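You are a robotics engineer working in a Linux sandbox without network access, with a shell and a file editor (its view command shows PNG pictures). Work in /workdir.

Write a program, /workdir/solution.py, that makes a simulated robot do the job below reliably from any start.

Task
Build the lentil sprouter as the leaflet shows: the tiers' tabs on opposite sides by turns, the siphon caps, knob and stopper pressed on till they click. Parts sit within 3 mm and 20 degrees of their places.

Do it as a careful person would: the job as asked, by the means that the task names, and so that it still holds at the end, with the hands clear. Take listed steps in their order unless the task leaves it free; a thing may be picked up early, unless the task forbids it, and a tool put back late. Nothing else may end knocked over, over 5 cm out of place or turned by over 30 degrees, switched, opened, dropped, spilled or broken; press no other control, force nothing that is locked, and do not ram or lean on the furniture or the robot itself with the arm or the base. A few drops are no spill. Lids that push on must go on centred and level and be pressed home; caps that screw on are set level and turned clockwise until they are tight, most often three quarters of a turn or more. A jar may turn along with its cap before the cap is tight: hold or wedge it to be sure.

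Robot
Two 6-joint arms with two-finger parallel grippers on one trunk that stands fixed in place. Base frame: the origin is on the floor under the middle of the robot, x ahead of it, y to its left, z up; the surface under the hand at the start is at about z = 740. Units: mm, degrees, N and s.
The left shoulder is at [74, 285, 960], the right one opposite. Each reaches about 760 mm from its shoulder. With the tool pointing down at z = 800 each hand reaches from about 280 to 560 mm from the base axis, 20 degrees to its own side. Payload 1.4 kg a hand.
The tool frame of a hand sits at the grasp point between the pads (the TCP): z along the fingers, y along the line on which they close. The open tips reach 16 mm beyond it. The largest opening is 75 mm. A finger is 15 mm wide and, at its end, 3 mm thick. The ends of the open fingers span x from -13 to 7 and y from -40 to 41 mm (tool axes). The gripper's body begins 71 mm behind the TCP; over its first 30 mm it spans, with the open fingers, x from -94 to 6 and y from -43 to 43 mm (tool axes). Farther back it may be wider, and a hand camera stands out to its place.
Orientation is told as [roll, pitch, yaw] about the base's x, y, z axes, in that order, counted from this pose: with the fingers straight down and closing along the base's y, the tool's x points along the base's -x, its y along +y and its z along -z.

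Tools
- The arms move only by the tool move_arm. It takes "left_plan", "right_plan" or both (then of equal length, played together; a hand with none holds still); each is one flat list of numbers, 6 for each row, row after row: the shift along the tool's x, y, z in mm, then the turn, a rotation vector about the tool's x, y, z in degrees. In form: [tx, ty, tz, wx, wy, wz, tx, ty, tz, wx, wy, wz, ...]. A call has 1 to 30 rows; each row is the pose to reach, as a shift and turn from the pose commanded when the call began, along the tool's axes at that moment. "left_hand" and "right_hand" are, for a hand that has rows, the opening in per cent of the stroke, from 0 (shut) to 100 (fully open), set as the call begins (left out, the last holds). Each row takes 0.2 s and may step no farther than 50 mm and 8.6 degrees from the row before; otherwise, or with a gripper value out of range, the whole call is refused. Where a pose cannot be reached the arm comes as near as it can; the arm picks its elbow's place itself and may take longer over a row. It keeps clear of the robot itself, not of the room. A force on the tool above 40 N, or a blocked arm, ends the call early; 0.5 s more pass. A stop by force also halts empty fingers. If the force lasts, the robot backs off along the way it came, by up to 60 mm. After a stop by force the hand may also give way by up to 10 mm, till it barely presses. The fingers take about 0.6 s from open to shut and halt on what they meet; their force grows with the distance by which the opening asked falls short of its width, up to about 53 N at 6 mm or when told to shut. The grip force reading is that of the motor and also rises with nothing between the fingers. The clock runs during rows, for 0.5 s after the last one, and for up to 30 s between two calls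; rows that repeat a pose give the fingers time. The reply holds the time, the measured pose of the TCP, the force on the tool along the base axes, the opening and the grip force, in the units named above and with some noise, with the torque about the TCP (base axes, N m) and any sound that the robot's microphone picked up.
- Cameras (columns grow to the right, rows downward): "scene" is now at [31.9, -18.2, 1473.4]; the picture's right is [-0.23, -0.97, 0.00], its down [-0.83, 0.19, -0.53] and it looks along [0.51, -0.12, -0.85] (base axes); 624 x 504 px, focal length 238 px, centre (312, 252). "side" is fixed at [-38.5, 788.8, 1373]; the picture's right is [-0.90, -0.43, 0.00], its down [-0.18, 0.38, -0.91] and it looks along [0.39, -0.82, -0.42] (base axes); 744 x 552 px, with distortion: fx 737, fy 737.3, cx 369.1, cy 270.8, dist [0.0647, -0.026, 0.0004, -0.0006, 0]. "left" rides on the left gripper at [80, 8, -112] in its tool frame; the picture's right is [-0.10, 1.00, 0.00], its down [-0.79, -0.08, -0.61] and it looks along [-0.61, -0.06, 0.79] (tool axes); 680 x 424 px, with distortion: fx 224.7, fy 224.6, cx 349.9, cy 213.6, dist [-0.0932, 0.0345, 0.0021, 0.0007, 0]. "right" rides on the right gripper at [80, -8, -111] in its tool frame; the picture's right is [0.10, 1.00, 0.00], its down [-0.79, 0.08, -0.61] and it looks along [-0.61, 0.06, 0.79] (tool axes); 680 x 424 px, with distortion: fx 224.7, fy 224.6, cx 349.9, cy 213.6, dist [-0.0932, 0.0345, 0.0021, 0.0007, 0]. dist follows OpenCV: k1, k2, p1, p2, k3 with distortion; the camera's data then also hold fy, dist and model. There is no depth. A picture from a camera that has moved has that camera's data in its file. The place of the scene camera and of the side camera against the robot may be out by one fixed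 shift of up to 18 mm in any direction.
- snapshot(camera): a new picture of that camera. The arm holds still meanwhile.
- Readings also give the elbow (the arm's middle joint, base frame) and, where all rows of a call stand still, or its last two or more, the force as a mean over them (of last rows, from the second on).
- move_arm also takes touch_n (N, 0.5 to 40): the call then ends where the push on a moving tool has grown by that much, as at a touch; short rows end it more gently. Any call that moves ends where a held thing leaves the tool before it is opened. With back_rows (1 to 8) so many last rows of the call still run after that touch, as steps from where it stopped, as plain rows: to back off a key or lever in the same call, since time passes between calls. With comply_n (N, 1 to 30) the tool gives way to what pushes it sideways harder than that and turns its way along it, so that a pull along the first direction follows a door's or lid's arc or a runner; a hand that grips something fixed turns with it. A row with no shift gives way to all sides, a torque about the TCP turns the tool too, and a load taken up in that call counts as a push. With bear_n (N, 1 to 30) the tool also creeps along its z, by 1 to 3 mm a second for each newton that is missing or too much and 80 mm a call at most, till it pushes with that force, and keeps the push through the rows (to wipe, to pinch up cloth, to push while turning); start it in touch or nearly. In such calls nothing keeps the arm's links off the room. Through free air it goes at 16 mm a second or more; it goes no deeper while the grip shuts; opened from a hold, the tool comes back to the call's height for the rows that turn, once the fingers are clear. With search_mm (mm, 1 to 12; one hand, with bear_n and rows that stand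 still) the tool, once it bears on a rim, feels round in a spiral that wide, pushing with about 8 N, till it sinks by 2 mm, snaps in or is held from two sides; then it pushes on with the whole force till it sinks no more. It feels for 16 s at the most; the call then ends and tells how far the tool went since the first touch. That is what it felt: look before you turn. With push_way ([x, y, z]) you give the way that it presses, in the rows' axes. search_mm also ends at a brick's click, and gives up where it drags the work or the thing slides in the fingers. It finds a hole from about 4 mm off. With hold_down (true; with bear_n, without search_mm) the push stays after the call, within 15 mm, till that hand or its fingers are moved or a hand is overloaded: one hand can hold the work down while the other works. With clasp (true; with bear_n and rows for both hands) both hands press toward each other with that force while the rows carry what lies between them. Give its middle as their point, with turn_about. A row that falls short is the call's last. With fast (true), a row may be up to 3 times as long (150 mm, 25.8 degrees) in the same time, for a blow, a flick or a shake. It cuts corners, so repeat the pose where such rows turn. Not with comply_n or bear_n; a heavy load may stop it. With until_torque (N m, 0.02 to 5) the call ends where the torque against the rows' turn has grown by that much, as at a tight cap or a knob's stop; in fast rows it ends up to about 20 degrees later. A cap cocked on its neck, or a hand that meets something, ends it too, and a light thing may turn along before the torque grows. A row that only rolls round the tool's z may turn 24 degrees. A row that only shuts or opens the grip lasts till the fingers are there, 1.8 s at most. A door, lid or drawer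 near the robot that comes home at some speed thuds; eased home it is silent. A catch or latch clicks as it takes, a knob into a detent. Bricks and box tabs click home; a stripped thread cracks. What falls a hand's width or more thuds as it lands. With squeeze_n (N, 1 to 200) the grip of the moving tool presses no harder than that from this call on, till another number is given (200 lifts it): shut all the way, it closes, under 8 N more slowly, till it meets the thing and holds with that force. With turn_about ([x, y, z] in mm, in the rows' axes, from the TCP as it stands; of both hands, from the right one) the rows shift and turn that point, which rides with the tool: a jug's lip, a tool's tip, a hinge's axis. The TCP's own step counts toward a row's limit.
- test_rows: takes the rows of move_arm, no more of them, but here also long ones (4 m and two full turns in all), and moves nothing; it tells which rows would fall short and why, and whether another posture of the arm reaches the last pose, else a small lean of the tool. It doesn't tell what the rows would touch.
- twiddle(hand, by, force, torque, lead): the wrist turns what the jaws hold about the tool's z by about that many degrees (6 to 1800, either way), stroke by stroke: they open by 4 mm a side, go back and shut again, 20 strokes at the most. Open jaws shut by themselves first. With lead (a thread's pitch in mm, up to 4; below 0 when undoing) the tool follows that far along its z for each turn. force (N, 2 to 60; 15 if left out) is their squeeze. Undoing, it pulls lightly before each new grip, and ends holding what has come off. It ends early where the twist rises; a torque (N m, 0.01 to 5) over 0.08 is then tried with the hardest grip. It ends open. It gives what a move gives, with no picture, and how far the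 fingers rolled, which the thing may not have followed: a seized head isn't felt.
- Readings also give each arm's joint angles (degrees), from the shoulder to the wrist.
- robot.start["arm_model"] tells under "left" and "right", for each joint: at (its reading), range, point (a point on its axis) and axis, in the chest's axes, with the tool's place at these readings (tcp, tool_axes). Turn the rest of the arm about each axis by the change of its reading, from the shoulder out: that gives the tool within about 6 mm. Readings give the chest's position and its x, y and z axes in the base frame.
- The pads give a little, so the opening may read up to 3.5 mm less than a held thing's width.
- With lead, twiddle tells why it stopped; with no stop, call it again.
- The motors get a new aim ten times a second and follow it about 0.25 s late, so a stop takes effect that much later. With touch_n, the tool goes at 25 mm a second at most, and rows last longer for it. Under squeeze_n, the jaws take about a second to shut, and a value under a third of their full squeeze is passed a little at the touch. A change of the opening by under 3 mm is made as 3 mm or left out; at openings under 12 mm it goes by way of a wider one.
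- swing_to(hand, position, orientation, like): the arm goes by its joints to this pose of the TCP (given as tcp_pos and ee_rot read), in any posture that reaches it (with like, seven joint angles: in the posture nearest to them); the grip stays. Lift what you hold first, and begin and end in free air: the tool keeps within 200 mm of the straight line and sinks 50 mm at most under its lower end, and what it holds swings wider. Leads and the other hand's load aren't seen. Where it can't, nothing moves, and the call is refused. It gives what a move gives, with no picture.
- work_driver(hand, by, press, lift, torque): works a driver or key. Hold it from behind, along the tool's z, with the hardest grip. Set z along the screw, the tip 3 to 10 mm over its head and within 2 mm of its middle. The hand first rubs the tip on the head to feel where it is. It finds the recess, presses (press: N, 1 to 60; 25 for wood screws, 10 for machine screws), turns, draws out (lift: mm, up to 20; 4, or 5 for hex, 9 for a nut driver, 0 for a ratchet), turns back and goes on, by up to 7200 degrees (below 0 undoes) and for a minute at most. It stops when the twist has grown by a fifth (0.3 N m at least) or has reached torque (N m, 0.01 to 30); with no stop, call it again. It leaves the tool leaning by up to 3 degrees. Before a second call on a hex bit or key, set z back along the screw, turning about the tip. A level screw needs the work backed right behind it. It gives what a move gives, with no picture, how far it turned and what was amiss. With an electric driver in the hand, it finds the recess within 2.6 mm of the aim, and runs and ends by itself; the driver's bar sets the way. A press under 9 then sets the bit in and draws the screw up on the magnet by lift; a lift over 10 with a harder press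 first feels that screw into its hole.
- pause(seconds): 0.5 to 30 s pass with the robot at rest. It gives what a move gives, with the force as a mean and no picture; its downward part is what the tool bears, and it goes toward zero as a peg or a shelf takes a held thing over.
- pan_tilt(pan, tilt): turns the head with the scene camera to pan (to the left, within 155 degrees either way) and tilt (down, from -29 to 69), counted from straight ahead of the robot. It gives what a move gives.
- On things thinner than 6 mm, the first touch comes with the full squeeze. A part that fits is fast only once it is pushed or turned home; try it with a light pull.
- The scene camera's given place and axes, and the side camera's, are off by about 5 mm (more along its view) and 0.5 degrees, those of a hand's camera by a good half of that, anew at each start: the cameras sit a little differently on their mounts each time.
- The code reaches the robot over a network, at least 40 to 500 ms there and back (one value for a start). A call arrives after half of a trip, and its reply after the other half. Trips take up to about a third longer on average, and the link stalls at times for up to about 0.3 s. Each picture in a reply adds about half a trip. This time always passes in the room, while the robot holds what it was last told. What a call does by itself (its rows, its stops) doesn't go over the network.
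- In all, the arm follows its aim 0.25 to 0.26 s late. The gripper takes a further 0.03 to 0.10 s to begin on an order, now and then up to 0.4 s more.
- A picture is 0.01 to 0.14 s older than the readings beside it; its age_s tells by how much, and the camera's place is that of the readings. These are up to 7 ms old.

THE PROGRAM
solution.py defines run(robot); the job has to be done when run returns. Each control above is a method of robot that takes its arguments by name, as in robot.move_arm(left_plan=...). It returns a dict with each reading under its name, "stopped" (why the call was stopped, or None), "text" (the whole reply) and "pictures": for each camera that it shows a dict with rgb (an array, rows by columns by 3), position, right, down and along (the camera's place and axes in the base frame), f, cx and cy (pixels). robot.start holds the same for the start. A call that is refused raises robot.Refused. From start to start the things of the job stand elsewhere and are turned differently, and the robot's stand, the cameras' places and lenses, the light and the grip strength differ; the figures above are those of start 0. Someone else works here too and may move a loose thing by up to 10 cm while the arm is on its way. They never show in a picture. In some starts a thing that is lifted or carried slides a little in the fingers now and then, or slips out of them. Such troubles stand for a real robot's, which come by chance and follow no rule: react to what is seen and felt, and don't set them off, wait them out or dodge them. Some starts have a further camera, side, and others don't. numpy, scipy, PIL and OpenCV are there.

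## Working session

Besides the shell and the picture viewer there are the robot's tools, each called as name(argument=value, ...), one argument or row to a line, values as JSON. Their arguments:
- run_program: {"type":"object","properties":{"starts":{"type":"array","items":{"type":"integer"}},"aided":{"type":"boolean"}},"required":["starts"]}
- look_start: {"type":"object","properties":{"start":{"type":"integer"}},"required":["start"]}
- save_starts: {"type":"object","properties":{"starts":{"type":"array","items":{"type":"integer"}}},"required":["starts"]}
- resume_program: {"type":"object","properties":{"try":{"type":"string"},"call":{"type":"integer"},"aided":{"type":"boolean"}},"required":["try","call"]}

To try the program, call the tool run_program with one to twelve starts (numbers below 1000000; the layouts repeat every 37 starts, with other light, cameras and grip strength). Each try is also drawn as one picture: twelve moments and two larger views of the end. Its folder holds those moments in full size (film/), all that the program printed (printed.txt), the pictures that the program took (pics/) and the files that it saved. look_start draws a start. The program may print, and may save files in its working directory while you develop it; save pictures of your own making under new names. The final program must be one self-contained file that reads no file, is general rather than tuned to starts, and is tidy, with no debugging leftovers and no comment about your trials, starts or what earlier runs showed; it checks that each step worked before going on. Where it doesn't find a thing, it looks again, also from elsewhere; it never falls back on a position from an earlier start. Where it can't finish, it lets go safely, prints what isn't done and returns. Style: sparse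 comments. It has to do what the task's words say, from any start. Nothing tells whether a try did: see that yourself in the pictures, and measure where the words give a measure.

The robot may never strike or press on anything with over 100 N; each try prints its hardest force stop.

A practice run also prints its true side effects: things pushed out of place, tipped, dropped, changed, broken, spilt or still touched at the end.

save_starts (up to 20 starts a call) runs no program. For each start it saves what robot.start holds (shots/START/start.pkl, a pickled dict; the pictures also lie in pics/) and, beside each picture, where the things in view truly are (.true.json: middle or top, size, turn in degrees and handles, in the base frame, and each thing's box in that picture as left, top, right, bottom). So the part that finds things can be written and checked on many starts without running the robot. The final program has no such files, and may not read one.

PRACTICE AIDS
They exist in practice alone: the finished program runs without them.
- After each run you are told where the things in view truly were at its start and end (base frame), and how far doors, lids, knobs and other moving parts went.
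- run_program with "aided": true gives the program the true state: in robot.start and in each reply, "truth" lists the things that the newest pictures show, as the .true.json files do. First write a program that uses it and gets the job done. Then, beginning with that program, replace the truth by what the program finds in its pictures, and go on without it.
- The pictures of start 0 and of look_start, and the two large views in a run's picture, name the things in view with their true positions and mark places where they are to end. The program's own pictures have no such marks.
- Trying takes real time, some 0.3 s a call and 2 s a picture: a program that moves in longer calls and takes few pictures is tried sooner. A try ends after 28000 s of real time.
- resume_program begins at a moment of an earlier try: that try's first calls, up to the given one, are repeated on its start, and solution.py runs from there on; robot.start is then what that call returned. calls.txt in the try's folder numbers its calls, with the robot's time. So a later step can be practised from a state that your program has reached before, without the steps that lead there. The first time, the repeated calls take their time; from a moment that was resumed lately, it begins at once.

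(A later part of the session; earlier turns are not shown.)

```bash
cd /workdir/src && wc -l *.py && cat a_geometry.py c_arm.py
```

```text
  144 a_geometry.py
  224 b_vision.py
  292 c_arm.py
  161 d_parts.py
   69 e_room.py
  452 f_eyes.py
  289 g_hands.py
  283 h_build.py
 1914 total
"""Builds the lentil sprouter: bowl, three tiers with their siphon caps, lid, knob and stopper.

Poses are 4x4 matrices in the base frame (mm, degrees). The arms read their own pose some degrees
wrong, so every picture from a hand also refines a model of that error.
"""
from functools import partial

import cv2
import numpy as np
from scipy import ndimage
from scipy.spatial.transform import Rotation

TABLE = 740.0
X, Y, Z = 0, 1, 2


class Failed(Exception):
    pass


# ---------------------------------------------------------------- geometry

def shift(x=0.0, y=0.0, z=0.0):
    offset = np.stack(np.broadcast_arrays(x, y, z), -1)
    pose = np.zeros(offset.shape[:-1] + (4, 4)) + np.eye(4)
    pose[..., :3, 3] = offset
    return pose


def turn(axis, degrees):
    angle = np.radians(degrees)
    i, j = (axis + 1) % 3, (axis + 2) % 3
    pose = np.zeros(np.shape(angle) + (4, 4)) + np.eye(4)
    pose[..., i, i] = pose[..., j, j] = np.cos(angle)
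    pose[..., j, i] = np.sin(angle)
    pose[..., i, j] = -np.sin(angle)
    return pose


def from_twist(twist):
    twist = np.asarray(twist, float)
    pose = shift(*np.moveaxis(twist[..., :3], -1, 0))
    rotation = Rotation.from_rotvec(twist[..., 3:].reshape(-1, 3), degrees=True)
    pose[..., :3, :3] = rotation.as_matrix().reshape(twist.shape[:-1] + (3, 3))
    return pose


def to_twist(pose):
    rotation = Rotation.from_matrix(pose[..., :3, :3].reshape(-1, 3, 3)).as_rotvec(degrees=True)
    return np.concatenate([pose[..., :3, 3], rotation.reshape(pose.shape[:-2] + (3,))], -1)


def inverse(pose):
    back = np.zeros_like(pose) + np.eye(4)
    back[..., :3, :3] = pose[..., :3, :3].swapaxes(-1, -2)
    back[..., :3, 3:] = -back[..., :3, :3] @ pose[..., :3, 3:]
    return back


def carry(pose, points):
    return np.asarray(points, float) @ pose[..., :3, :3].swapaxes(-1, -2) + pose[..., None, :3, 3]


def lifted(pose, height):
    return shift(z=height) @ pose


def origin(pose):
    return pose[..., :3, 3]


def norm(vectors):
    return np.linalg.norm(vectors, axis=-1)


def wrap(degrees):
    return (degrees + 180) % 360 - 180


def bearing(vectors):
    return np.degrees(np.arctan2(vectors[..., 1], vectors[..., 0]))


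def heading(degrees):
    return turn(Z, degrees)[..., :3, 0]


def ramp(values, low, high):
    return np.clip((values - low) / (high - low), 0, 1)


def grid(*axes):
    return [a.ravel() for a in np.meshgrid(*[np.asarray(a, float) for a in axes], indexing='ij')]


def circle(radius, z, count=72, x=0.0):
    return heading(np.arange(count) * 360 / count) * radius + [x, 0, z]


def tool_pose(point, yaw, lean):
    """Fingers down at point, closing square to yaw, and pointing along yaw by lean degrees."""
    return shift(*np.moveaxis(np.asarray(point, float), -1, 0)) @ turn(Z, yaw) @ turn(Y, 180 - lean)


# ---------------------------------------------------------------- kinematics

SHOULDER, UPPER_ARM, FOREARM, WRIST, HAND = 20.0, 264.0, (-60.0, 245.0), 74.0, (43.6, 0.0, 166.5)
JOINT_LOW = np.array([-148, -88, 2, -88, 2, -118])
JOINT_HIGH = np.array([173, 118, 175, 88, 178, 118])
ELBOW_STRAIGHT = np.degrees(np.arctan2(-FOREARM[0], FOREARM[1]))


def links(q):
    """Frames of the elbow, the forearm's end, the wrist and the tool, from the arm's own base."""
    q = np.moveaxis(q, -1, 0)
    elbow = turn(Z, q[0]) @ shift(SHOULDER) @ turn(Y, q[1]) @ shift(z=UPPER_ARM) @ turn(Y, q[2])
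    end = elbow @ shift(FOREARM[0], 0, FOREARM[1]) @ turn(Y, q[3])
    wrist = end @ shift(z=WRIST) @ turn(X, q[4] - 90)
    return elbow, end, wrist, wrist @ turn(Z, q[5]) @ shift(*HAND)


def solve_joints(tool):
    """The joint angles, elbow up, for a tool pose given from the arm's base; NaN beyond reach."""
    wrist = origin(tool @ inverse(shift(*HAND)))
    q0 = bearing(wrist)
    local = turn(Z, -q0) @ tool
    pitch = np.degrees(np.arctan2(local[..., 0, 2], local[..., 2, 2])) % 360
    roll = -np.degrees(np.arcsin(np.clip(local[..., 1, 2], -1, 1)))
    q5 = bearing((turn(X, -roll) @ turn(Y, -pitch) @ local)[..., :3, 0])
    out = norm(wrist[..., :2]) - SHOULDER - WRIST * np.sin(np.radians(pitch))
    up = wrist[..., 2] - WRIST * np.cos(np.radians(pitch))
    forearm = np.hypot(*FOREARM)
    cosine = (out ** 2 + up ** 2 - UPPER_ARM ** 2 - forearm ** 2) / (2 * UPPER_ARM * forearm)
    bend = np.arccos(np.where(np.abs(cosine) <= 1, cosine, np.nan))
    q1 = np.degrees(np.arctan2(out, up) - np.arctan2(forearm * np.sin(bend), UPPER_ARM + forearm * cosine))
    q2 = np.degrees(bend) + ELBOW_STRAIGHT
    return np.stack([q0, q1, q2, pitch - q1 - q2, roll + 90, q5], -1)


def joint_room(q):
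    """Degrees left to the nearest joint limit or to a nearly straight elbow."""
    room = np.minimum(q - JOINT_LOW, JOINT_HIGH - q).min(-1)
    room = np.minimum(room, np.minimum(q[..., 2] - ELBOW_STRAIGHT - 12, 75 - np.abs(q[..., 4] - 90)))
    return np.nan_to_num(room, nan=-90.0)


# ---------------------------------------------------------------- arms

STROKE = 75.0
TIP = 16.0
# Sections of a finger: z, x of its back edge (the front edge is at 7), thickness.
FINGER = np.array([(TIP, -4.5, 2.5), (-12, -30, 7), (-35, -56, 15), (-47, -96, 19), (-70, -96, 23)])
# Joint offsets; shift and turn of the arm's base; shift and turn of the camera about the TCP.
ERROR_SPREAD = np.repeat([2.5, 2.5, 8.0, 1.0, 0.3, 0.4], 3)
# Newton millimetres for each degree by which a joint trails its command.
STIFFNESS = np.array([8000, 8000, 7000, 200, 200, 200])
WOBBLE_SPREAD = np.repeat([0.7, 0.15], 3)


def finger_piece(index, side, gap):
    return np.array([(x, side * (gap / 2 + y), z) for z, back, thick in FINGER[index:index + 2]
                     for x in (back, 7) for y in (0, thick)])


def hand_balls(gap):
    """Centres (tool axes) and radii of balls that cover the hand, with some slack away from the tips."""
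    balls = []
    for z in (16, 11, 6, 0, -6, -12, -20, -28, -35, -47, -60):
        back, thick = (np.interp(-z, -FINGER[:, 0], FINGER[:, k]) for k in (1, 2))
        balls += [(x, side * (gap / 2 + y), z, (TIP - z) / 20) for side in (-1, 1) for y in (0, thick)
                  for x in np.linspace(back, 7, 3 if z > -10 else 5)]
    balls += [(x, y, z, 20) for x in (-78, -44, -10) for y in (-28, 0, 28) for z in (-84, -110)]
    balls += [(x, y, -120, 20) for x in (30, 60, 86) for y in (-12, 12)]
    balls = np.array(balls, float)
    return balls[:, :3], balls[:, 3]


class Arm:
    def __init__(self, robot, name):
        self.robot, self.name = robot, name
        self.side = 1 if name == 'left' else -1
        points = np.array(robot.start['arm_model'][name]['point']) + np.round(robot.start['chest position'])
        self.base = shift(points[0, 0], points[0, 1], points[1, 2])
        self.mount = (turn(Z, 5.6 * self.side) @ shift(80.4, 0, -111.55 - 0.45 * self.side)
                      @ turn(Y, -37.7) @ turn(Z, 90))
        self.expected = np.zeros(18)
        self.errors = np.zeros(18)
        self.wobble = np.eye(4)
        self.tint = table_tint(robot.start['pictures'][name]['rgb'])
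        self.calibrated = self.clicked = False
        self.held = self.grip = None
        self.note(robot.start)

    def note(self, reply):
        roll, pitch, yaw = reply[self.name + '_ee_rot']
        self.read = shift(*reply[self.name + '_tcp_pos']) @ turn(Z, yaw) @ turn(Y, pitch) @ turn(X, roll) @ turn(Y, 180)
        self.force = np.array(reply[self.name + '_contact_force'], float)
        self.gap = reply[self.name + '_finger_gap']
        self.reply = reply

    def read_joints(self, read):
        return solve_joints(inverse(self.base) @ read)

    def true_base(self):
        return self.base @ from_twist(self.errors[6:12])

    def camera(self, q, errors):
        tool = self.base @ from_twist(errors[..., 6:12]) @ links(q + errors[..., :6])[3]
        return tool @ from_twist(errors[..., 12:]) @ self.mount

    def joints(self, pose):
        """What the joints have to read for the tool to be truly at pose."""
        return solve_joints(inverse(self.true_base()) @ pose @ inverse(self.wobble)) - self.errors[:6]

    def pose_at(self, q):
        return self.true_base() @ links(q + self.errors[:6])[3] @ self.wobble

    @property
    def q(self):
        return self.read_joints(self.read)

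    @property
    def pose(self):
        return self.pose_at(self.q)

    @property
    def leaning(self):
        return 'leant on' in self.reply['text']

    def room(self, *poses):
        return np.min([joint_room(self.joints(pose)) for pose in poses], 0)

    def balls(self, pose, gap):
        points, radii = hand_balls(gap)
        q = np.nan_to_num(self.joints(pose)) + self.errors[:6]
        elbow, end, wrist, _ = (self.true_base() @ frame for frame in links(q))
        limb = [carry(elbow, [(-60, 0, 60), (-60, 0, 150)]), carry(wrist, [(0, 0, 0), (0, 0, 35)]),
                carry(end, [(0, 0, 0), (-35, 0, WRIST), (-72, 0, WRIST)])]
        return np.concatenate([carry(pose, points)] + limb, -2), np.append(radii, [45, 45, 42, 42, 48, 42, 36])

    def rows(self, path, since=None):
        """The plan that leads through joint readings, counted from where the tool is read to be, or from since."""
        if not np.isfinite(path).all():
            raise Failed('a pose is out of reach')
        rows = to_twist(inverse(self.read if since is None else since) @ self.base @ links(np.asarray(path))[3])
        for before, row in zip(rows[:, 3:], rows[1:, 3:]):
            if norm(row - before) > 180:
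                row *= 1 - 360 / norm(row)
        return {self.name + '_plan': rows.round(3).ravel().tolist()}

    def admits(self, path):
        """Whether the robot lets the arm go this way, clear of its own body."""
        try:
            text = self.robot.test_rows(**self.rows(path))['text']
        except self.robot.Refused as refusal:  # dev
            log('TEST REFUSED', refusal); return False  # dev
        except self.robot.Refused:
            return False
        if 'fall short' in text: log('NOT ADMITTED' if 'would meet' in text else 'short', text[:200])  # dev
        return 'would meet' not in text

    def play(self, path, gap=None, since=None, **options):
        """Moves through joint readings, one a row; tells why it was stopped, if it was."""
        if gap is not None:
            options[self.name + '_hand'] = float(np.clip(100 * gap / STROKE, 0, 100))
        try:
            self.note(self.robot.move_arm(**self.rows(path, since), **options))
        except self.robot.Refused as refusal:
            raise Failed(f'a move was refused: {refusal}')
        self.clicked |= any(sound in str(self.reply.get('heard')) for sound in ('snap', 'click'))
        log('  play', self.name, len(path), options, '->', origin(self.pose), 'err', to_twist(inverse(self.base @ links(path[-1])[3]) @ self.read), 'F', self.force, 'gap', self.gap, self.reply['stopped'], self.reply.get('heard'), [l for l in self.reply['text'].split('\n') if not l.startswith(('time_s', 'left_', 'right_', 'chest', 'head', 'truth', 'heard', 'stopped', 'left joints', 'right joints'))])  # dev
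        if self.reply.get('heard'): log('HEARD', self.reply['heard'])  # dev
        if self.reply['stopped'] and 'touch_n' not in options: log('STOPPED', self.reply['stopped'])  # dev
        if self.held and gap is None and self.gap < self.held.kind.width / 2:
            lost, self.held = self.held, None
            lost.last_spot = origin(self.pose)
            raise Failed(f'the {lost.name} slipped out of the fingers')
        if 'out of reach' in self.reply['text'] and self.miss(path[-1]) > 8:
            raise Failed('the arm cannot get there')
        return self.reply['stopped']

    def miss(self, q):
        """How far the tool is from where these joint readings would have it, in millimetres at arm's length."""
        twist = to_twist(inverse(self.base @ links(q)[3]) @ self.read)
        return max(norm(twist[:3]), 3 * norm(twist[3:]))

    def go(self, goal, pace=15.0, rest=0, **options):
        """A straight move of about pace millimetres a row."""
        start = self.pose
        twist = to_twist(inverse(start) @ goal)
        count = int(np.clip(np.ceil(max(norm(twist[:3]) / pace, norm(twist[3:]) / 5)), 1, 30 - rest))
        shares = np.minimum(np.arange(1, count + rest + 1) / count, 1)
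        return self.play(self.joints(start @ from_twist(shares[:, None] * twist)), **options)

    def lower(self, goal, touch=5.0, pace=4.0):
        """Goes down to goal; False if something is in the way. Friction can feel like a touch, so it tries again."""
        for _ in range(6):
            height = self.pose[2, 3]
            touched = self.go(goal, pace, touch_n=touch)
            if self.leaning:
                raise Failed('the arm touches something')
            if not touched:
                return True
            if height - self.pose[2, 3] < 1.0:
                break
        return False

    def push(self, most, travel):
        """Pushes straight down, harder step by step, until something clicks; ends without force.

        The wrist is far softer than the shoulder, so each joint is led by its own share of the force.
        """
        line, commanded = self.pose, self.read
        for force in np.arange(5, 1.6 * most, 2.5):
            q = self.joints(shift(z=self.pose[2, 3] - line[2, 3] - 0.5) @ line)
            levers = np.degrees((self.pose_at(q + 0.01 * np.eye(6))[:, 2, 3] - self.pose_at(q)[2, 3]) / 0.01)
            aim = q - force * levers / STIFFNESS
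            if not joint_room(aim) > -10:
                break
            stopped = self.play([aim], since=commanded)
            commanded = self.read if stopped else self.base @ links(aim)[3]
            log('    push', force, 'lead', aim - self.q, 'off', origin(self.pose - line), 'F', self.force)  # dev
            if stopped or self.clicked or self.force[2] > most or line[2, 3] - self.pose[2, 3] > travel + force / 2.5:
                break
        # Under load the joints read deeper than the tool is, so it may take more than one step to ease off.
        for _ in range(3):
            self.play(np.linspace(self.read_joints(commanded), self.q, 5)[1:], since=commanded)
            commanded = self.base @ links(self.joints(lifted(self.pose, -self.force[2] / 4)))[3]
            if self.force[2] < 5:
                break

    def set_gap(self, gap, rows=3, **options):
        self.play(np.tile(self.q, (rows, 1)), gap, **options)

    def follow(self, path, gap=None):
        """Runs along a finely sampled path of joint readings, starting and ending gently."""
        poses = links(path)[3]
        steps = to_twist(inverse(poses[:-1]) @ poses[1:])
        length = np.append(0, np.cumsum(np.maximum(norm(steps[:, :3]) / 36, norm(steps[:, 3:]) / 6) + 1e-6))
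        calls = int(np.ceil(length[-1] / 19))
        count = int(np.ceil(1.4 * length[-1] / calls)) + 1
        share = np.append(np.arange(1, count + 1) / count, 1)
        share = share - 0.4 * np.sin(2 * np.pi * share) / (2 * np.pi)
        for call in range(calls):
            places = (call + share) * length[-1] / calls
            rows = np.stack([np.interp(places, length, joint) for joint in path.T], -1)
            if self.play(rows, gap) or self.leaning or self.miss(rows[-1]) > 18:
                return False
        return True

    def snapshot(self):
        view = View(self.robot.snapshot(camera=self.name)['pictures'][self.name], self.tint)
        view.arm, view.q = self, self.read_joints(view.pose @ inverse(self.mount))
        view.gap = self.gap
        return view

    def measure_mount(self, views):
        """The open fingertips show how the camera sits on the hand."""
        shifts = []
        for view in views:
            placed, view.pose = view.pose, self.mount
            view.hidden[:] = 0
            tips = [finger_piece(0, side, view.gap) for side in (-1, 1)]
            fit = Fit(view, tips, 'black', [4, 4, 4], (12, 8, 4, 2.5, 2.5), usable=lambda points: points[:, 2] > -8)
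            view.pose = placed
            if fit.quality > 0.6:
                shifts.append(fit.shift)
        if shifts:
            self.errors[12:15] = self.expected[12:15] = MOUNT_BIAS - np.median(shifts, 0)
        log('mount', self.name, np.array(shifts))  # dev
        return bool(shifts)


MOUNT_BIAS = np.array([0.0, 0.0, -1.6])


class Mark:
    """A place that stays the same from picture to picture."""

    def __init__(self, point, spread):
        self.point, self.expected, self.spread = np.array(point, float), np.array(point, float), np.array(spread, float)


class Calibration:
    """Least squares over all sightings, for the arms' errors and the places of the marks."""

    def __init__(self, arms):
        self.arms, self.sightings = arms, []

    def add(self, view, seen):
        axes = view.pose[:3, :3]
        points = np.array([(point - origin(view.pose)) @ axes for _, point, _ in seen])
        covariances = np.array([axes.T @ covariance @ axes + 0.1 ** 2 * np.eye(3) for _, _, covariance in seen])
        view.sighting = dict(arm=view.arm, q=view.q, marks=[mark for mark, _, _ in seen], points=points,
                             covariances=covariances, wobble=np.zeros(6), weights=np.ones(len(seen)))
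        self.sightings.append(view.sighting)

    def solve(self, rounds=3):
        marks = list({id(mark): mark for sighting in self.sightings for mark in sighting['marks']}.values())
        first = {id(mark): 36 + 3 * k for k, mark in enumerate(marks)}
        expected = np.concatenate([arm.expected for arm in self.arms] + [mark.expected for mark in marks])
        prior = np.concatenate([ERROR_SPREAD] * 2 + [mark.spread for mark in marks]) ** -2.0
        for round_ in range(rounds + 1):
            state = np.concatenate([arm.errors for arm in self.arms] + [mark.point for mark in marks])
            normal, pull = np.diag(prior), prior * (expected - state)
            for sighting in self.sightings:
                slope, miss, trust = self.linearise(sighting, reweigh=round_ > 0)
                columns = np.concatenate([18 * self.arms.index(sighting['arm']) + np.arange(18)]
                                         + [first[id(mark)] + np.arange(3) for mark in sighting['marks']])
                normal[np.ix_(columns, columns)] += slope.T @ trust @ slope
                pull[columns] += slope.T @ trust @ miss
            if round_ < rounds:
                state = state + np.linalg.solve(normal, pull)
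                for k, arm in enumerate(self.arms):
                    arm.errors = state[18 * k:18 * k + 18]
                for mark in marks:
                    mark.point = state[first[id(mark)]:][:3]

    @staticmethod
    def linearise(sighting, reweigh):
        arm, count = sighting['arm'], len(sighting['marks'])
        cameras = arm.camera(sighting['q'], arm.errors + np.vstack([np.zeros(18), 0.01 * np.eye(18)]))
        cameras = np.concatenate([cameras, cameras[0] @ from_twist(0.01 * np.eye(6))])
        local = carry(inverse(cameras), [mark.point for mark in sighting['marks']]).reshape(25, -1)
        slope, miss = (local[1:] - local[0]).T / 0.01, sighting['points'].ravel() - local[0]
        sway = slope[:, 18:] * WOBBLE_SPREAD ** 2 @ slope[:, 18:].T
        for k, covariance in enumerate(sighting['covariances']):
            rows = slice(3 * k, 3 * k + 3)
            if reweigh:
                surprise = miss[rows] @ np.linalg.solve(covariance + sway[rows, rows], miss[rows])
                sighting['weights'][k] = 1 / (1 + (surprise / 12) ** 2)
            sway[rows, rows] += covariance / sighting['weights'][k] + (1 / sighting['weights'][k] - 1) * 0.2 * np.eye(3)
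        trust = np.linalg.inv(sway)
        sighting['wobble'] = WOBBLE_SPREAD ** 2 * (slope[:, 18:].T @ trust @ miss)
        sighting['miss'] = miss - slope[:, 18:] @ sighting['wobble']  # dev
        return np.hstack([slope[:, :18], np.kron(np.eye(count), cameras[0, :3, :3].T)]), miss, trust
```

```bash
cd /workdir/src && cat d_parts.py e_room.py f_eyes.py
```

```text
# ---------------------------------------------------------------- parts

class Kind:
    def __init__(self, radius, height, rings, hold, wall=None, floor=0.0, hole=None, spigot=()):
        self.radius, self.height, self.wall, self.floor, self.hole = radius, height, wall, floor, hole
        self.hold_top, self.hold_depth, self.width = hold
        self.opening = max(self.width + 15, 24)
        self.big = radius > 30
        self.body, self.nested_body = (np.vstack([circle(r, z, 72 if self.big else 32) for r, z in shown])
                                       for shown in ([*spigot, *rings], rings))
        self.hull = np.vstack([circle(radius, z, 24 if self.big else 6) for z in (0, height)])


# Rings are (radius, z). A hold is the top of what the fingers take, how deep they reach, and its width.
# A hole is (x, z, radius) in the part's axes, whose x points to the tab or the filler neck.
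BOWL = Kind(60, 50, [(59.1, 2.3), (58.8, 22.6), (56.3, 50.7)], (50, 20, 7), wall=52.0, floor=5)
TIER = Kind(55, 42, [(54.5, 5.6), (54.6, 42)], (42, 20, 3), wall=52.0, floor=10, hole=(24.0, 29.5, 2.8),
            spigot=[(49, 0)])
LID = Kind(55, 11, [(54.9, 7.0), (54.9, 10.0)], (24, 10, 9), floor=10, hole=(35.0, 20.5, 6.5))
CAP = Kind(9, 22, [(8.3, 0.6), (8.75, 20.7), (7.5, 22.2)], (22, 14, 17))
KNOB = Kind(13, 28, [(12.5, 0.4), (12.9, 26), (11.75, 27.7)], (28, 17, 25))
STOPPER = Kind(10.5, 23, [(5.8, 0), (9.5, 8.3), (10.3, 13), (9, 22.8)], (23, 11, 20))
TAB = np.column_stack(grid((54, 76), (-6, 6), (12, 37)))
TIER.hull = np.vstack([TIER.hull, TAB])
# How deep a tier or the lid nests in what is under it.
NEST = 6.0
VENTS = circle(40.0, LID.floor, 18)[3:16]


class Part:
    def __init__(self, name, kind, colour):
        self.name, self.kind, self.colour = name, kind, colour
        self.mark = self.attitude = self.seen = self.last_spot = None
        self.turn_known = self.built = self.tumbled = False
        self.ground, self.turns = TABLE, 0.0

    def put(self, pose, across=30.0, up=1.5):
        """Places the part anew, with how far that may be out; the height is sure on the table."""
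        self.mark, self.attitude = Mark(origin(pose), (across, across, up)), shift(*-origin(pose)) @ pose
        self.ground = self.middle[2] - (self.kind.radius if self.lying else self.kind.height / 2)
        if abs(self.ground - TABLE) < 1:
            self.mark.spread[2] = 0.2
        self.last_spot, self.turns = self.spot, 0.0

    @property
    def pose(self):
        return shift(*self.mark.point) @ self.attitude

    @property
    def middle(self):
        return origin(self.pose @ shift(z=self.kind.height / 2))

    @property
    def spot(self):
        return np.append(self.middle[:2], self.ground)

    @property
    def yaw(self):
        return bearing(self.attitude[:3, 0])

    def turned(self, yaw):
        return self.attitude @ turn(Z, yaw - self.yaw)

    @property
    def upright(self):
        return self.attitude[2, 2] > 0.9

    @property
    def lying(self):
        return abs(self.attitude[2, 2]) < 0.9

    @property
    def flipped(self):
        return self.pose @ shift(z=self.kind.height) @ turn(X, 180)

    @property
    def on_table(self):
        return self.ground < TABLE + 4

    def body(self):
        return carry(self.pose, self.kind.body if self.on_table else self.kind.nested_body)

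    def distance(self, points):
        """From points to the part, which is taken as a few rings and upright or lying cylinders."""
        kind = self.kind
        x, y, z = np.moveaxis((points - self.mark.point) @ self.attitude[:3, :3], -1, 0)

        def solid(across, top):
            beyond = np.maximum(z - top, -z)
            return np.where((across > 0) | (beyond > 0), np.hypot(np.maximum(across, 0), np.maximum(beyond, 0)),
                            np.maximum(across, beyond))

        out = np.hypot(x, y)
        pieces = [solid(out - kind.radius, max(kind.floor - 7, 1) if kind.wall else kind.height)]
        if kind.wall:
            pieces.append(solid(np.maximum(out - kind.radius, kind.wall - out), kind.height))
        if kind is TIER and self.turn_known:
            pieces += [solid(np.maximum(np.abs(x - 65) - 10, np.abs(y) - 6), 40), solid(np.hypot(x - 24, y) - 5, 29)]
        elif kind is TIER:
            pieces.append(solid(out - 75, 40))
        elif kind is LID:
            pieces.append(solid(np.hypot(x - 34, y) - 11, 21) if self.turn_known else solid(out - 47, 21))
            pieces.append(solid(out - 5, 24))
        return np.min(pieces, 0)


def fit_part(view, part, pose, spread, reaches=(6, 4, 2.5, 2.5)):
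    """The lid is measured by its vents where enough of them show; all else by its outline."""
    if part.kind is LID and part.turn_known:
        fit = SpotFit(view, pose, VENTS, spread)
        if fit.quality > 0.8:
            return fit
    shape = part.kind.body if part.on_table or not part.mark else part.kind.nested_body
    return Fit(view, [carry(pose, shape)], part.colour, spread, reaches, 160 if part.kind.big else 48)


def resting(kind, spot, yaw, tilt):
    """The pose of a part that touches the ground, with its middle over spot and its top tilted toward yaw."""
    height = kind.height / 2 * np.abs(np.cos(np.radians(tilt))) + kind.radius * np.sin(np.radians(tilt))
    return shift(spot[..., 0], spot[..., 1], spot[..., 2] + height) @ turn(Z, yaw) @ turn(Y, tilt) @ shift(z=-kind.height / 2)


def scores(view, part, feet, ground):
    """For places on a ground of some colour: how much the view looks like the part standing there, and how much is seen."""
    kind, eye = part.kind, origin(view.pose)
    away = feet - eye
    ring = heading(bearing(away)[:, None] + np.arange(15, 360, 30))
    far = np.cos(np.radians(np.arange(15, 360, 30))) > 0
    top = far | (norm(away[:, :2]) < kind.radius)[:, None]
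    bottom = 9 if kind in (LID, STOPPER) else 2
    rim = view.pixels(feet[:, None] + ring * (kind.radius - 1) + np.where(top, kind.height, bottom)[..., None] * [0, 0, 1])
    middle = rim.mean(1, keepdims=True)
    outward = (rim - middle) / (norm(rim - middle)[..., None] + 1e-6)
    slack = (1.0 + (6 if kind is CAP else 2.5) * view.focal[0] / norm(away))[:, None, None]
    inner, outer = rim - outward * np.minimum(slack, 0.45 * norm(rim - middle)[..., None]), rim + outward * slack
    shown = view.shows(inner) & view.shows(outer)
    inside = (view.match(part.colour, inner) + view.match(part.colour, (inner + 2 * middle) / 3)) / 2
    outside = view.match(part.colour, outer)
    if ground:
        outside = (outside + 1 - view.match(ground, outer)) / 2
    return ((inside - outside) * shown).mean(1), shown.mean(1)


def best_places(views, part, centre, radius, ground, count):
    """The likeliest places for a part within radius of centre, as (score, foot), best first."""
    step = 4.0 if part.kind.big else 2.5
    span = np.arange(-radius, radius + step, step)
    feet = np.column_stack(grid(centre[0] + span, centre[1] + span, [centre[2]]))
    feet = feet[norm(feet - centre) <= radius]
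    middles = feet + [0, 0, part.kind.height * 0.7]
    feet = feet[np.max([view.match(part.colour, view.pixels(middles)) for view in views], 0) > 0.3]
    total, seen = np.sum([scores(view, part, feet, ground) for view in views], 0) if len(feet) else np.zeros((2, 0))
    score = total / np.maximum(seen, 0.7 if len(views) == 1 else 1.5)
    places = []
    while len(places) < count and len(score) and score.max() > 0.25:
        best = np.argmax(score)
        places.append((score[best], feet[best]))
        score[norm(feet - feet[best]) < 1.9 * part.kind.radius] = 0
    return places


# ---------------------------------------------------------------- the room

class Room:
    """The table, and how high things stand on it: space is free where a view shows the table through it."""

    CELL = 6.0
    CORNER = np.array([-60.0, -780.0, TABLE])
    SHAPE = (180, 260, 60)
    TALLEST = 290

    def __init__(self):
        self.cells = self.CORNER + self.CELL * np.stack(np.mgrid[:self.SHAPE[0], :self.SHAPE[1], :1], -1)[:, :, 0]
        self.heights = np.full(self.SHAPE[:2], np.inf)
        self.depth = self.front = self.ends = self.field = None

    def carve(self, view, reach):
        table = cv2.erode((likeness(view.smooth, 'table') > 0.4).astype(np.float32), np.ones((2, 2))) * (1 - view.hidden)
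        near = norm(self.cells - origin(view.pose)) < reach
        for height in (220, 170, 130, 100, 80, 60, 48, 36, 24, 12, 0):
            open_ = near & (self.heights > height)
            if TABLE + height < view.pose[2, 3] - 50:
                free = view.sample(table, view.pixels(self.cells[open_] + [0, 0, height])) > 0.6
                self.heights[open_] = np.where(free, height, self.heights[open_])

    def find_table(self):
        labels, count = ndimage.label(ndimage.binary_opening(self.heights == 0, iterations=2))
        bare = self.cells[(labels > 0) & (np.bincount(labels.ravel())[labels] > 250)]
        if len(bare) < 500:
            raise Failed('the table is not in sight')
        depths = bare @ heading(np.arange(-70, 70.1, 0.5)).T
        fronts = np.percentile(depths, 0.2, axis=0)
        best = np.argmax((depths < fronts + 20).sum(0))
        self.depth, self.front = -70 + 0.5 * best, fronts[best]
        self.ends = np.percentile(bare @ heading(self.depth + 90), [0.1, 99.9])
        self.bare = bare
        log('table', self.depth, self.front, self.ends)  # dev

    def on_table(self, points, margin):
        along = points @ heading(self.depth + 90)
        return (points @ heading(self.depth) > self.front + margin) & (along > self.ends[0] + margin)

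    def assume(self, height, back):
        """Before the table has been looked over: things of this height, up to the depth back."""
        depth = self.cells @ heading(self.depth)
        self.build(np.where(depth < back, height, np.inf))

    def update(self, parts):
        for part in parts:
            if part.mark:
                near = norm((self.cells - part.middle)[..., :2]) < part.kind.radius + (28 if part.kind.big else 16)
                self.heights[near & self.on_table(self.cells, 0)] = 0
        self.build(self.heights)

    def build(self, heights):
        along = self.cells @ heading(self.depth + 90)
        heights = np.where(self.cells @ heading(self.depth) < self.front + 15, 0, heights)
        heights = np.where(along < self.ends[0] + 20, 0, heights)
        heights = ndimage.grey_opening(np.minimum(heights, self.TALLEST), (2, 2))
        solid = heights[..., None] > self.CELL * np.arange(self.SHAPE[2])
        self.field = (ndimage.distance_transform_edt(~solid) * self.CELL - self.CELL).astype(np.float32)

    def distance(self, points):
        """From points to the wall at the table's right end and to all that is not a part."""
        index = np.moveaxis((points - self.CORNER) / self.CELL, -1, 0)
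        clutter = ndimage.map_coordinates(self.field, index, order=1, mode='nearest')
        clutter = np.maximum(clutter, points[..., 2] - TABLE - self.TALLEST)
        return np.minimum(clutter, points @ heading(self.depth + 90) - self.ends[0])


# ---------------------------------------------------------------- moving about and looking

# Middles and half sizes of the plate that carries the arms and of the arms' own feet.
BODY = np.array([((40, 0, 875), (132, 435, 20)), ((60, 300, 920), (60, 60, 40)), ((60, -300, 920), (60, 60, 40))])
# Where to look first: share of the way from right to left, depth on the table, swing and lean of the hand.
SURVEY = [(0.15, 150, 15, -10), (0.3, 260, 50, 20), (0.5, 140, -30, -10), (0.85, 160, -45, 0), (0.7, 280, 10, 25),
          (0.55, 130, 55, -10)]


class Workcell:
    def __init__(self, robot):
        self.robot = robot
        self.arms = [Arm(robot, 'right'), Arm(robot, 'left')]
        self.main, self.active = None, self.arms[0]
        self.calibration = Calibration(self.arms)
        self.room = Room()
        self.bowl, self.lid = Part('bowl', BOWL, 'white'), Part('lid', LID, 'white')
        self.tiers = [Part(colour + ' tier', TIER, colour) for colour in ('green', 'yellow', 'orange')]
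        self.caps = [Part('siphon cap', CAP, 'red') for _ in range(3)]
        self.knob, self.stopper = Part('knob', KNOB, 'wood'), Part('stopper', STOPPER, 'blue')
        self.parts = [self.bowl, *self.tiers, self.lid, *self.caps, self.knob, self.stopper]
        self.stack = [self.bowl]
        self.last_goal, self.bad_goals = None, []

    def standing(self):
        return [part for part in self.parts if part.mark]

    def clearance(self, arm, poses, gap, ignore=(), load=None):
        """The least room round the hand and its load at each pose; the table counts as farther than it is."""
        points, radii = arm.balls(poses, gap)
        if load is not None:
            points = np.concatenate([points, carry(poses, load)], -2)
            radii = np.append(radii, np.zeros(len(load)))
        room = np.minimum(self.room.distance(points), points[..., 2] - TABLE + np.where(radii < 2, 8, 3))
        for middle, half in BODY:
            room = np.minimum(room, norm(np.maximum(np.abs(points - middle) - half, 0)))
        for part in self.standing():
            near = norm(points - part.middle) < part.kind.radius + 110
            if part not in ignore and near.any():
                room[near] = np.minimum(room[near], part.distance(points[near]))
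        for other in self.arms:
            if other is not arm:
                centres, sizes = other.balls(other.pose, other.gap)
                for centre, size in zip(centres[-30::2], sizes[-30::2]):
                    room = np.minimum(room, norm(points - centre) - size - 40)
        return (room - radii).min(-1)

    def travel(self, arm, goal, gap=None, then=None):
        """Takes the hand to goal by a roomy way, if it can go on from there to then."""
        arm.wobble = np.eye(4)
        self.last_goal = goal if then is None else then
        for _ in range(3):
            ends = arm.joints(np.array([goal] if then is None else [goal, then]))
            if not np.isfinite(ends).all():
                raise Failed('a pose is out of reach')
            paths = self.plan(arm, ends[0], max(arm.gap, gap or 0))
            path = next((path for path in paths if arm.admits(np.vstack([path[::2], ends[1:]]))), None)
            if path is None:
                raise Failed('there is no free way for the hand')
            if arm.follow(path, gap):
                return
            self.rise(arm, 20)
        raise Failed('the arm is held up on its way')

    def plan(self, arm, end, gap):
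        """Paths of joint readings, best first. Each has three waypoints, which are varied while room is lacking."""
        start, load = arm.q, carry(arm.grip, arm.held.kind.hull) if arm.held else None
        blend = np.maximum(1 - np.abs(np.linspace(0, 4, 49)[:, None] - np.arange(5)), 0)

        def judge(routes):
            paths = blend @ routes
< truncated lines 304-423 >
...le(part.kind.radius * share, 0, 16) for share in (0.2, 0.5)]))
        return (view.match('table', pixels) > 0.4).mean()

    def look(self, arm):
        """A picture from the hand. The arm may still have swayed in it, so it takes a second one to believe a change."""
        for trusting in (False, True):
            view = arm.snapshot()
            view.pose = arm.camera(view.q, arm.errors)
            arm.wobble = np.eye(4)
            if self.measure(view, trusting):
                break
        self.cover(view)
        return view

    def measure(self, view, trusting=True):
        """Measures the parts in a view and refines the arm's errors; False if the view is in doubt."""
        arm = view.arm
        fits, moved, gone = {}, {}, []
        for part in self.standing():
            buried = part in self.stack[1:-1] or (part.built and not part.kind.big)
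            shown = 0 if buried or not (part.kind.big or arm.calibrated) else self.in_view(view, part)
            fit, start = shown > 0.4 and self.sight(view, part) or (None, None)
            if shown > 0.4: log('    sight %-12s d %.0f shown %.2f' % (part.name, norm(part.middle - origin(view.pose)), shown), *([] if not fit else ['q %.2f' % fit.quality, start + fit.shift]))  # dev
            if fit:
                miss = start + fit.free_shift
                slack = 2 + norm(part.middle - origin(view.pose)) / 100
                if not arm.calibrated or miss @ np.linalg.solve(fit.covariance + slack ** 2 * np.eye(3), miss) < 9:
                    fits[part] = fit, part.mark.point + miss
                elif part not in self.stack[:-1]:
                    fits[part], moved[part] = (fit, part.mark.point + miss), start + fit.shift
            elif shown > 0.8 and arm.calibrated and not part.built and self.bare_at(view, part) > 0.8:
                gone.append(part)
        if moved or gone: log('    MOVED', [(p.name, v) for p, v in moved.items()], 'GONE', [p.name for p in gone], 'of', len(fits))  # dev
        if len(moved) >= max(len(fits) - 1, 2) or (moved and not trusting):
            return False
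        for part in gone:
            part.mark = None
        for part, by in moved.items():
            self.displace(part, by)
        for part, (fit, _) in fits.items():
            part.seen = view
            if isinstance(fit, SpotFit):
                part.attitude = part.turned(bearing((fit.motion @ part.attitude)[:3, 0]))
        seen = [(part.mark, point, fit.covariance) for part, (fit, point) in fits.items()]
        if seen:
            self.calibration.add(view, seen)
            self.calibration.solve()
            wobble = from_twist(view.sighting['wobble'])
            view.pose = arm.camera(view.q, arm.errors) @ wobble
            mount = from_twist(arm.errors[12:]) @ arm.mount
            arm.wobble = mount @ wobble @ inverse(mount)
            log('  look', arm.name, len(seen), 'wobble', view.sighting['wobble'], 'miss', view.sighting['miss'])  # dev
        return True

    def scene(self):
        picture = self.robot.snapshot(camera='scene')['pictures']['scene']
        return View(picture, table_tint(picture['rgb']))

    def get_bearings(self):
        """Finds the table and the big parts from the head, with the arms out of the way."""
        picture = self.robot.start['pictures']['scene']
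        self.room.carve(View(picture, table_tint(picture['rgb'])), 1300)
        self.room.find_table()
        self.room.assume(100, self.room.front + 350)
        for arm in self.arms:
            self.park(arm)
        pan, tilt = self.robot.start['head pan, tilt']
        for aside in (0, 20, -20):
            if aside:
                self.robot.pan_tilt(pan=pan + aside, tilt=tilt)
            view = self.scene()
            self.room.carve(view, 1300)
            self.room.find_table()
            self.find([view], self.parts[:5])
            if all(part.mark for part in self.parts[:5]):
                break
        if not self.bowl.mark:
            raise Failed('the bowl is not in sight')
        self.room.assume(70, self.bowl.middle @ heading(self.room.depth) + 120)

    def grounds(self, part):
        """Where a loose part may have got to: the middle, radius and colour of each place."""
        room, top = self.room, self.stack[-1]
        yield heading(room.depth) * (room.front + 200) + heading(room.depth + 90) * (room.ends[0] + 330) + [0, 0, TABLE], 480, 'table'
        if part.last_spot is None:
            return
        if not part.kind.big:
            for other in self.standing():
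                if other.kind.big and other not in self.stack[:-1] and other.upright:
                    yield other.mark.point + [0, 0, other.kind.floor], 48, other.colour
        elif top.built and top.kind.wall:
            yield top.mark.point + [0, 0, top.kind.height - NEST], 45, None

    def find(self, views, parts):
        """Looks all over the table, and in what stands on it, for those of the parts whose place is not known."""
        for part in parts:
            if part.mark:
                continue
            best = (0.5, None)
            for score, foot in [place for ground in self.grounds(part) for place in best_places(views, part, *ground, 6)]:
                taken = any(norm((foot - other.middle)[:2]) < other.kind.radius + part.kind.radius - 4
                            and other.ground > foot[2] - 3 for other in self.standing())
                if taken or score < 0.5 or not self.room.on_table(foot, -15):
                    continue
                misfit, pose = (0, shift(*foot)) if part.kind.big else self.posture(views, part, foot)
                log('  find', part.name, '%.2f %.2f' % (score, misfit), foot)  # dev
                if score - misfit / 2 > best[0]:
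                    best = (score - misfit / 2, pose)
            if best[1] is not None:
                part.tumbled = part.last_spot is not None
                part.put(best[1])
                part.turn_known = False

    def posture(self, views, part, foot):
        """Whether a small part stands or lies at foot, and which way: the misfit (0 to 1) and the pose."""
        kind = part.kind
        for view in views:
            self.cover(view)
        views = [view for view in views if view.shows(view.pixels(foot + circle(20, 10, 8))).all()
                 and norm(view.flat(foot)) < 1.3]
        views = sorted(views, key=lambda view: norm(foot - origin(view.pose)))[:3]
        if not views:
            return 0.5, shift(*foot)

        def lying(yaw):
            return resting(kind, foot, yaw, 90)

        def trial(pose):
            fits = [Fit(view, [carry(pose, kind.body)], part.colour, [6, 6, 0.5], (6, 3, 2.5), 40) for view in views]
            return np.mean([fit.misfit for fit in fits]), shift(*np.median([fit.shift for fit in fits], 0) * [1, 1, 0]) @ pose

        standing = trial(shift(*foot))
        if standing[0] < 0.1 and len(views) > 1:
            return standing
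        if kind is STOPPER:
            standing = min(standing, trial(resting(kind, foot, 0, 180)), key=lambda result: result[0])
        yaw = min(np.arange(0, 360 if kind is STOPPER else 180, 15.0), key=lambda yaw: trial(lying(yaw))[0])
        fallen = min((trial(lying(yaw + more)) for more in (-8, -4, 0, 4, 8)), key=lambda result: result[0])
        log('  posture', part.name, foot, 'standing %.2f lying %.2f' % (standing[0], fallen[0]), bearing(fallen[1][:3, 2]))  # dev
        return standing if standing[0] < fallen[0] + (0 if kind is CAP else 0.15) else fallen

    def tab_at(self, view, part, yaws):
        """How much the view shows a tier's tab, beyond its outline, at each of these turns."""
        self.cover(view)
        view.hide(part.body(), 2)
        poses = shift(*part.mark.point) @ part.turned(yaws)
        middle, left, right = (view.pixels(carry(poses, np.column_stack(grid((62, 66, 70), [y], (18, 24, 31)))))
                               for y in (0, 19, -19))
        beside = np.minimum(*(view.match(part.colour, side) * view.shows(side) for side in (left, right)))
        return ((view.match(part.colour, middle) - beside) * view.shows(middle)).mean(1)

    def find_turn(self, view, part, least=0.22):
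        """Finds a tier's or the lid's turn from its tab and the dark hole of its pipe or neck; gives the hole."""
        x, z, radius = part.kind.hole
        yaws = np.arange(0, 360, 1.5)
        poses = shift(*part.mark.point) @ part.turned(yaws)
        tab = self.tab_at(view, part, yaws) if part.kind is TIER else 0 * yaws
        self.cover(view, part)
        light = np.ptp(view.smooth, axis=-1) if part.kind is TIER else view.smooth.max(-1)
        inner = view.pixels(carry(poses, circle(0.45 * radius, z, 6, x)))
        outer = view.pixels(carry(poses, circle(radius + 1.6, z, 12, x)))
        ring = np.percentile(view.sample(light, outer), 35, axis=1)
        hole = np.log((ring + 0.05) / (view.sample(light, inner).mean(1) + 0.05)) * view.shows(outer).all(1)
        strength = part.turns = 0.7 * part.turns + hole + 0.6 * ndimage.gaussian_filter1d(tab, 1.5, mode='wrap')
        best = np.argmax(strength - 9 * part.built * (np.abs(wrap(yaws - part.yaw)) > 25))
        rival = strength[np.abs(wrap(yaws - yaws[best])) > 20].max()
        spot = origin(poses[best] @ shift(x, 0, z))
        for _ in range(3 if hole[best] > 0.22 else 0):
            patch = spot + np.vstack([circle(k * (radius + 1.2) / 5, 0, 6 * k) for k in range(1, 6)])
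            values = view.sample(light, view.pixels(patch))
            weight = np.maximum((values.min() + np.percentile(values[-30:], 35)) / 2 - values, 0) + 1e-9
            spot = weight @ patch / weight.sum()
        offset = spot - origin(part.pose @ shift(z=z))
        log('    turn', part.name, 'd %.0f strength %.2f hole %.2f tab %.2f rival %.2f yaw %.1f -> %.1f r %.1f' % (norm(spot - origin(view.pose)), strength[best], hole[best], tab[best], rival, wrap(yaws[best]), bearing(offset), norm(offset[:2])))  # dev
        if strength[best] < max(least, 1.8 * rival) or abs(norm(offset[:2]) - x) > radius:
            return None
        part.attitude, part.turn_known = part.turned(bearing(offset)), True
        if part.kind is LID:
            fit = SpotFit(view, part.pose, VENTS, (3, 3, 2))
            if fit.quality > 0.7:
                part.attitude = part.turned(bearing((fit.motion @ part.attitude)[:3, 0]))
        return spot

    def find_tilt(self, view, part):
        """Whether a tier or the lid is seen to rest askew; if it was on the stack, it no longer counts as built in."""
        self.cover(view, part)
        fit = Fit(view, [part.body()], part.colour, (8, 8, 6, 10, 10), (20, 14, 10, 6, 4, 2.5, 2.5), 160)
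        log('    tilt', part.name, 'q %.2f shown %.2f' % (fit.quality, fit.shown), fit.shift, fit.tilt)  # dev
        if fit.quality < 0.72 or fit.shown < 0.5 or norm(fit.tilt) < 3:
            return False
        part.put(fit.motion @ part.pose, 3, 3)
        part.seen = view
        if part.built:
            part.built = False
            self.stack.remove(part)
            raise Failed(f'the {part.name} sits askew')
        return True

    def right_way(self, view, part):
        """Evidence, from -1 to 1, that a small part's top and foot are not the other way round."""
        kind, eye = part.kind, origin(view.pose)
        self.cover(view, part)
        if kind is STOPPER:
            misfits = [fit_part(view, part, pose, (6, 6, 1)).misfit for pose in (part.pose, part.flipped)]
            log('    end', part.middle, 'misfits', misfits)  # dev
            return np.clip((misfits[1] - misfits[0]) / 0.1, -1, 1)
        # Caps and the knob have a bore in the foot, which is darker than its rim.
        facing = part.attitude[:3, 2] @ (eye - part.middle) / norm(eye - part.middle)
        faces = part.pose @ shift(*grid((-1, 0, 1), (-1, 0, 1), [kind.height * (facing > 0)]))
        bore, rim = (view.pixels(carry(faces, circle(share * kind.radius, 0, 16))) for share in (0.2, 0.73))
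        width = abs(facing) * 2 * kind.radius * view.focal[0] / norm(eye - part.middle)
        if width < 6 or not view.shows(rim).all():
            return 0.0
        light = view.rgb.max(-1) + 1e-3
        ratio = (view.sample(light, bore).mean(1) / np.percentile(view.sample(light, rim), 30, axis=1)).min()
        log('    end', part.middle, 'facing %.2f width %.1f ratio %.2f' % (facing, width, ratio))  # dev
        return np.sign(facing) * np.clip(np.log(ratio / 0.77) / 0.17, -1, 1) * min(width / 10, 1)

    def viewpoints(self, arm, target, distances, aims=(14,)):
        """Tool poses whose camera sees target at an angle aim off the fingers' direction, and their traits."""
        towards = bearing(target - origin(arm.base))
        swing, lean, distance, aim = grid(np.arange(-90, 91, 15), np.arange(-20, 46, 10), distances, aims)
        ahead = distance[:, None] * turn(Y, -aim)[:, :3, 2] + origin(arm.mount) * [1, 0, 1]
        poses = tool_pose(target, towards + swing, lean) @ shift(*-ahead.T)
        keep = arm.room(poses) > 4
        poses = poses[keep]
        load = carry(arm.grip, arm.held.kind.hull) if arm.held else None
        room = self.clearance(arm, poses, STROKE, load=load) if len(poses) else np.zeros(0)
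        return poses, distance[keep], swing[keep], lean[keep], room

    def survey(self, arm):
        """Pictures from several sides, which calibrate the arm and show what stands where."""
        ahead, left = heading(self.room.depth), heading(self.room.depth + 90)
        places = np.array([part.middle for part in self.standing() if part.kind.big])
        low, high = (places @ left).min(), (places @ left).max()
        views = []
        for share, depth, swing_wish, lean_wish in SURVEY:
            target = (low + share * (high - low)) * left + (self.room.front + depth) * ahead + [0, 0, TABLE]
            poses, distance, swing, lean, room = self.viewpoints(arm, target, (300, 350, 400, 460, 530), (14, 25, 38))
            merit = np.minimum(room, 40) * 4 - distance / 4 - np.abs(lean - lean_wish) * 1.5 - np.abs(swing - swing_wish)
            if len(poses) and room[np.argmax(merit)] > 25:
                self.travel(arm, poses[np.argmax(merit)], STROKE)
                views.append(self.look(arm))
        if not arm.calibrated:
            if not arm.measure_mount(views):
                raise Failed('the fingertips cannot be made out')
            self.calibration.solve(6)
            arm.calibrated = True
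            for _ in range(2):
                self.review(views)
        return views

    def review(self, views):
        """Measures earlier views anew with what is known by now."""
        for view in views:
            stale = getattr(view, 'sighting', None)
            self.calibration.sightings = [other for other in self.calibration.sightings if other is not stale]
            view.pose = view.arm.camera(view.q, view.arm.errors)
            self.measure(view)
            self.cover(view)
```

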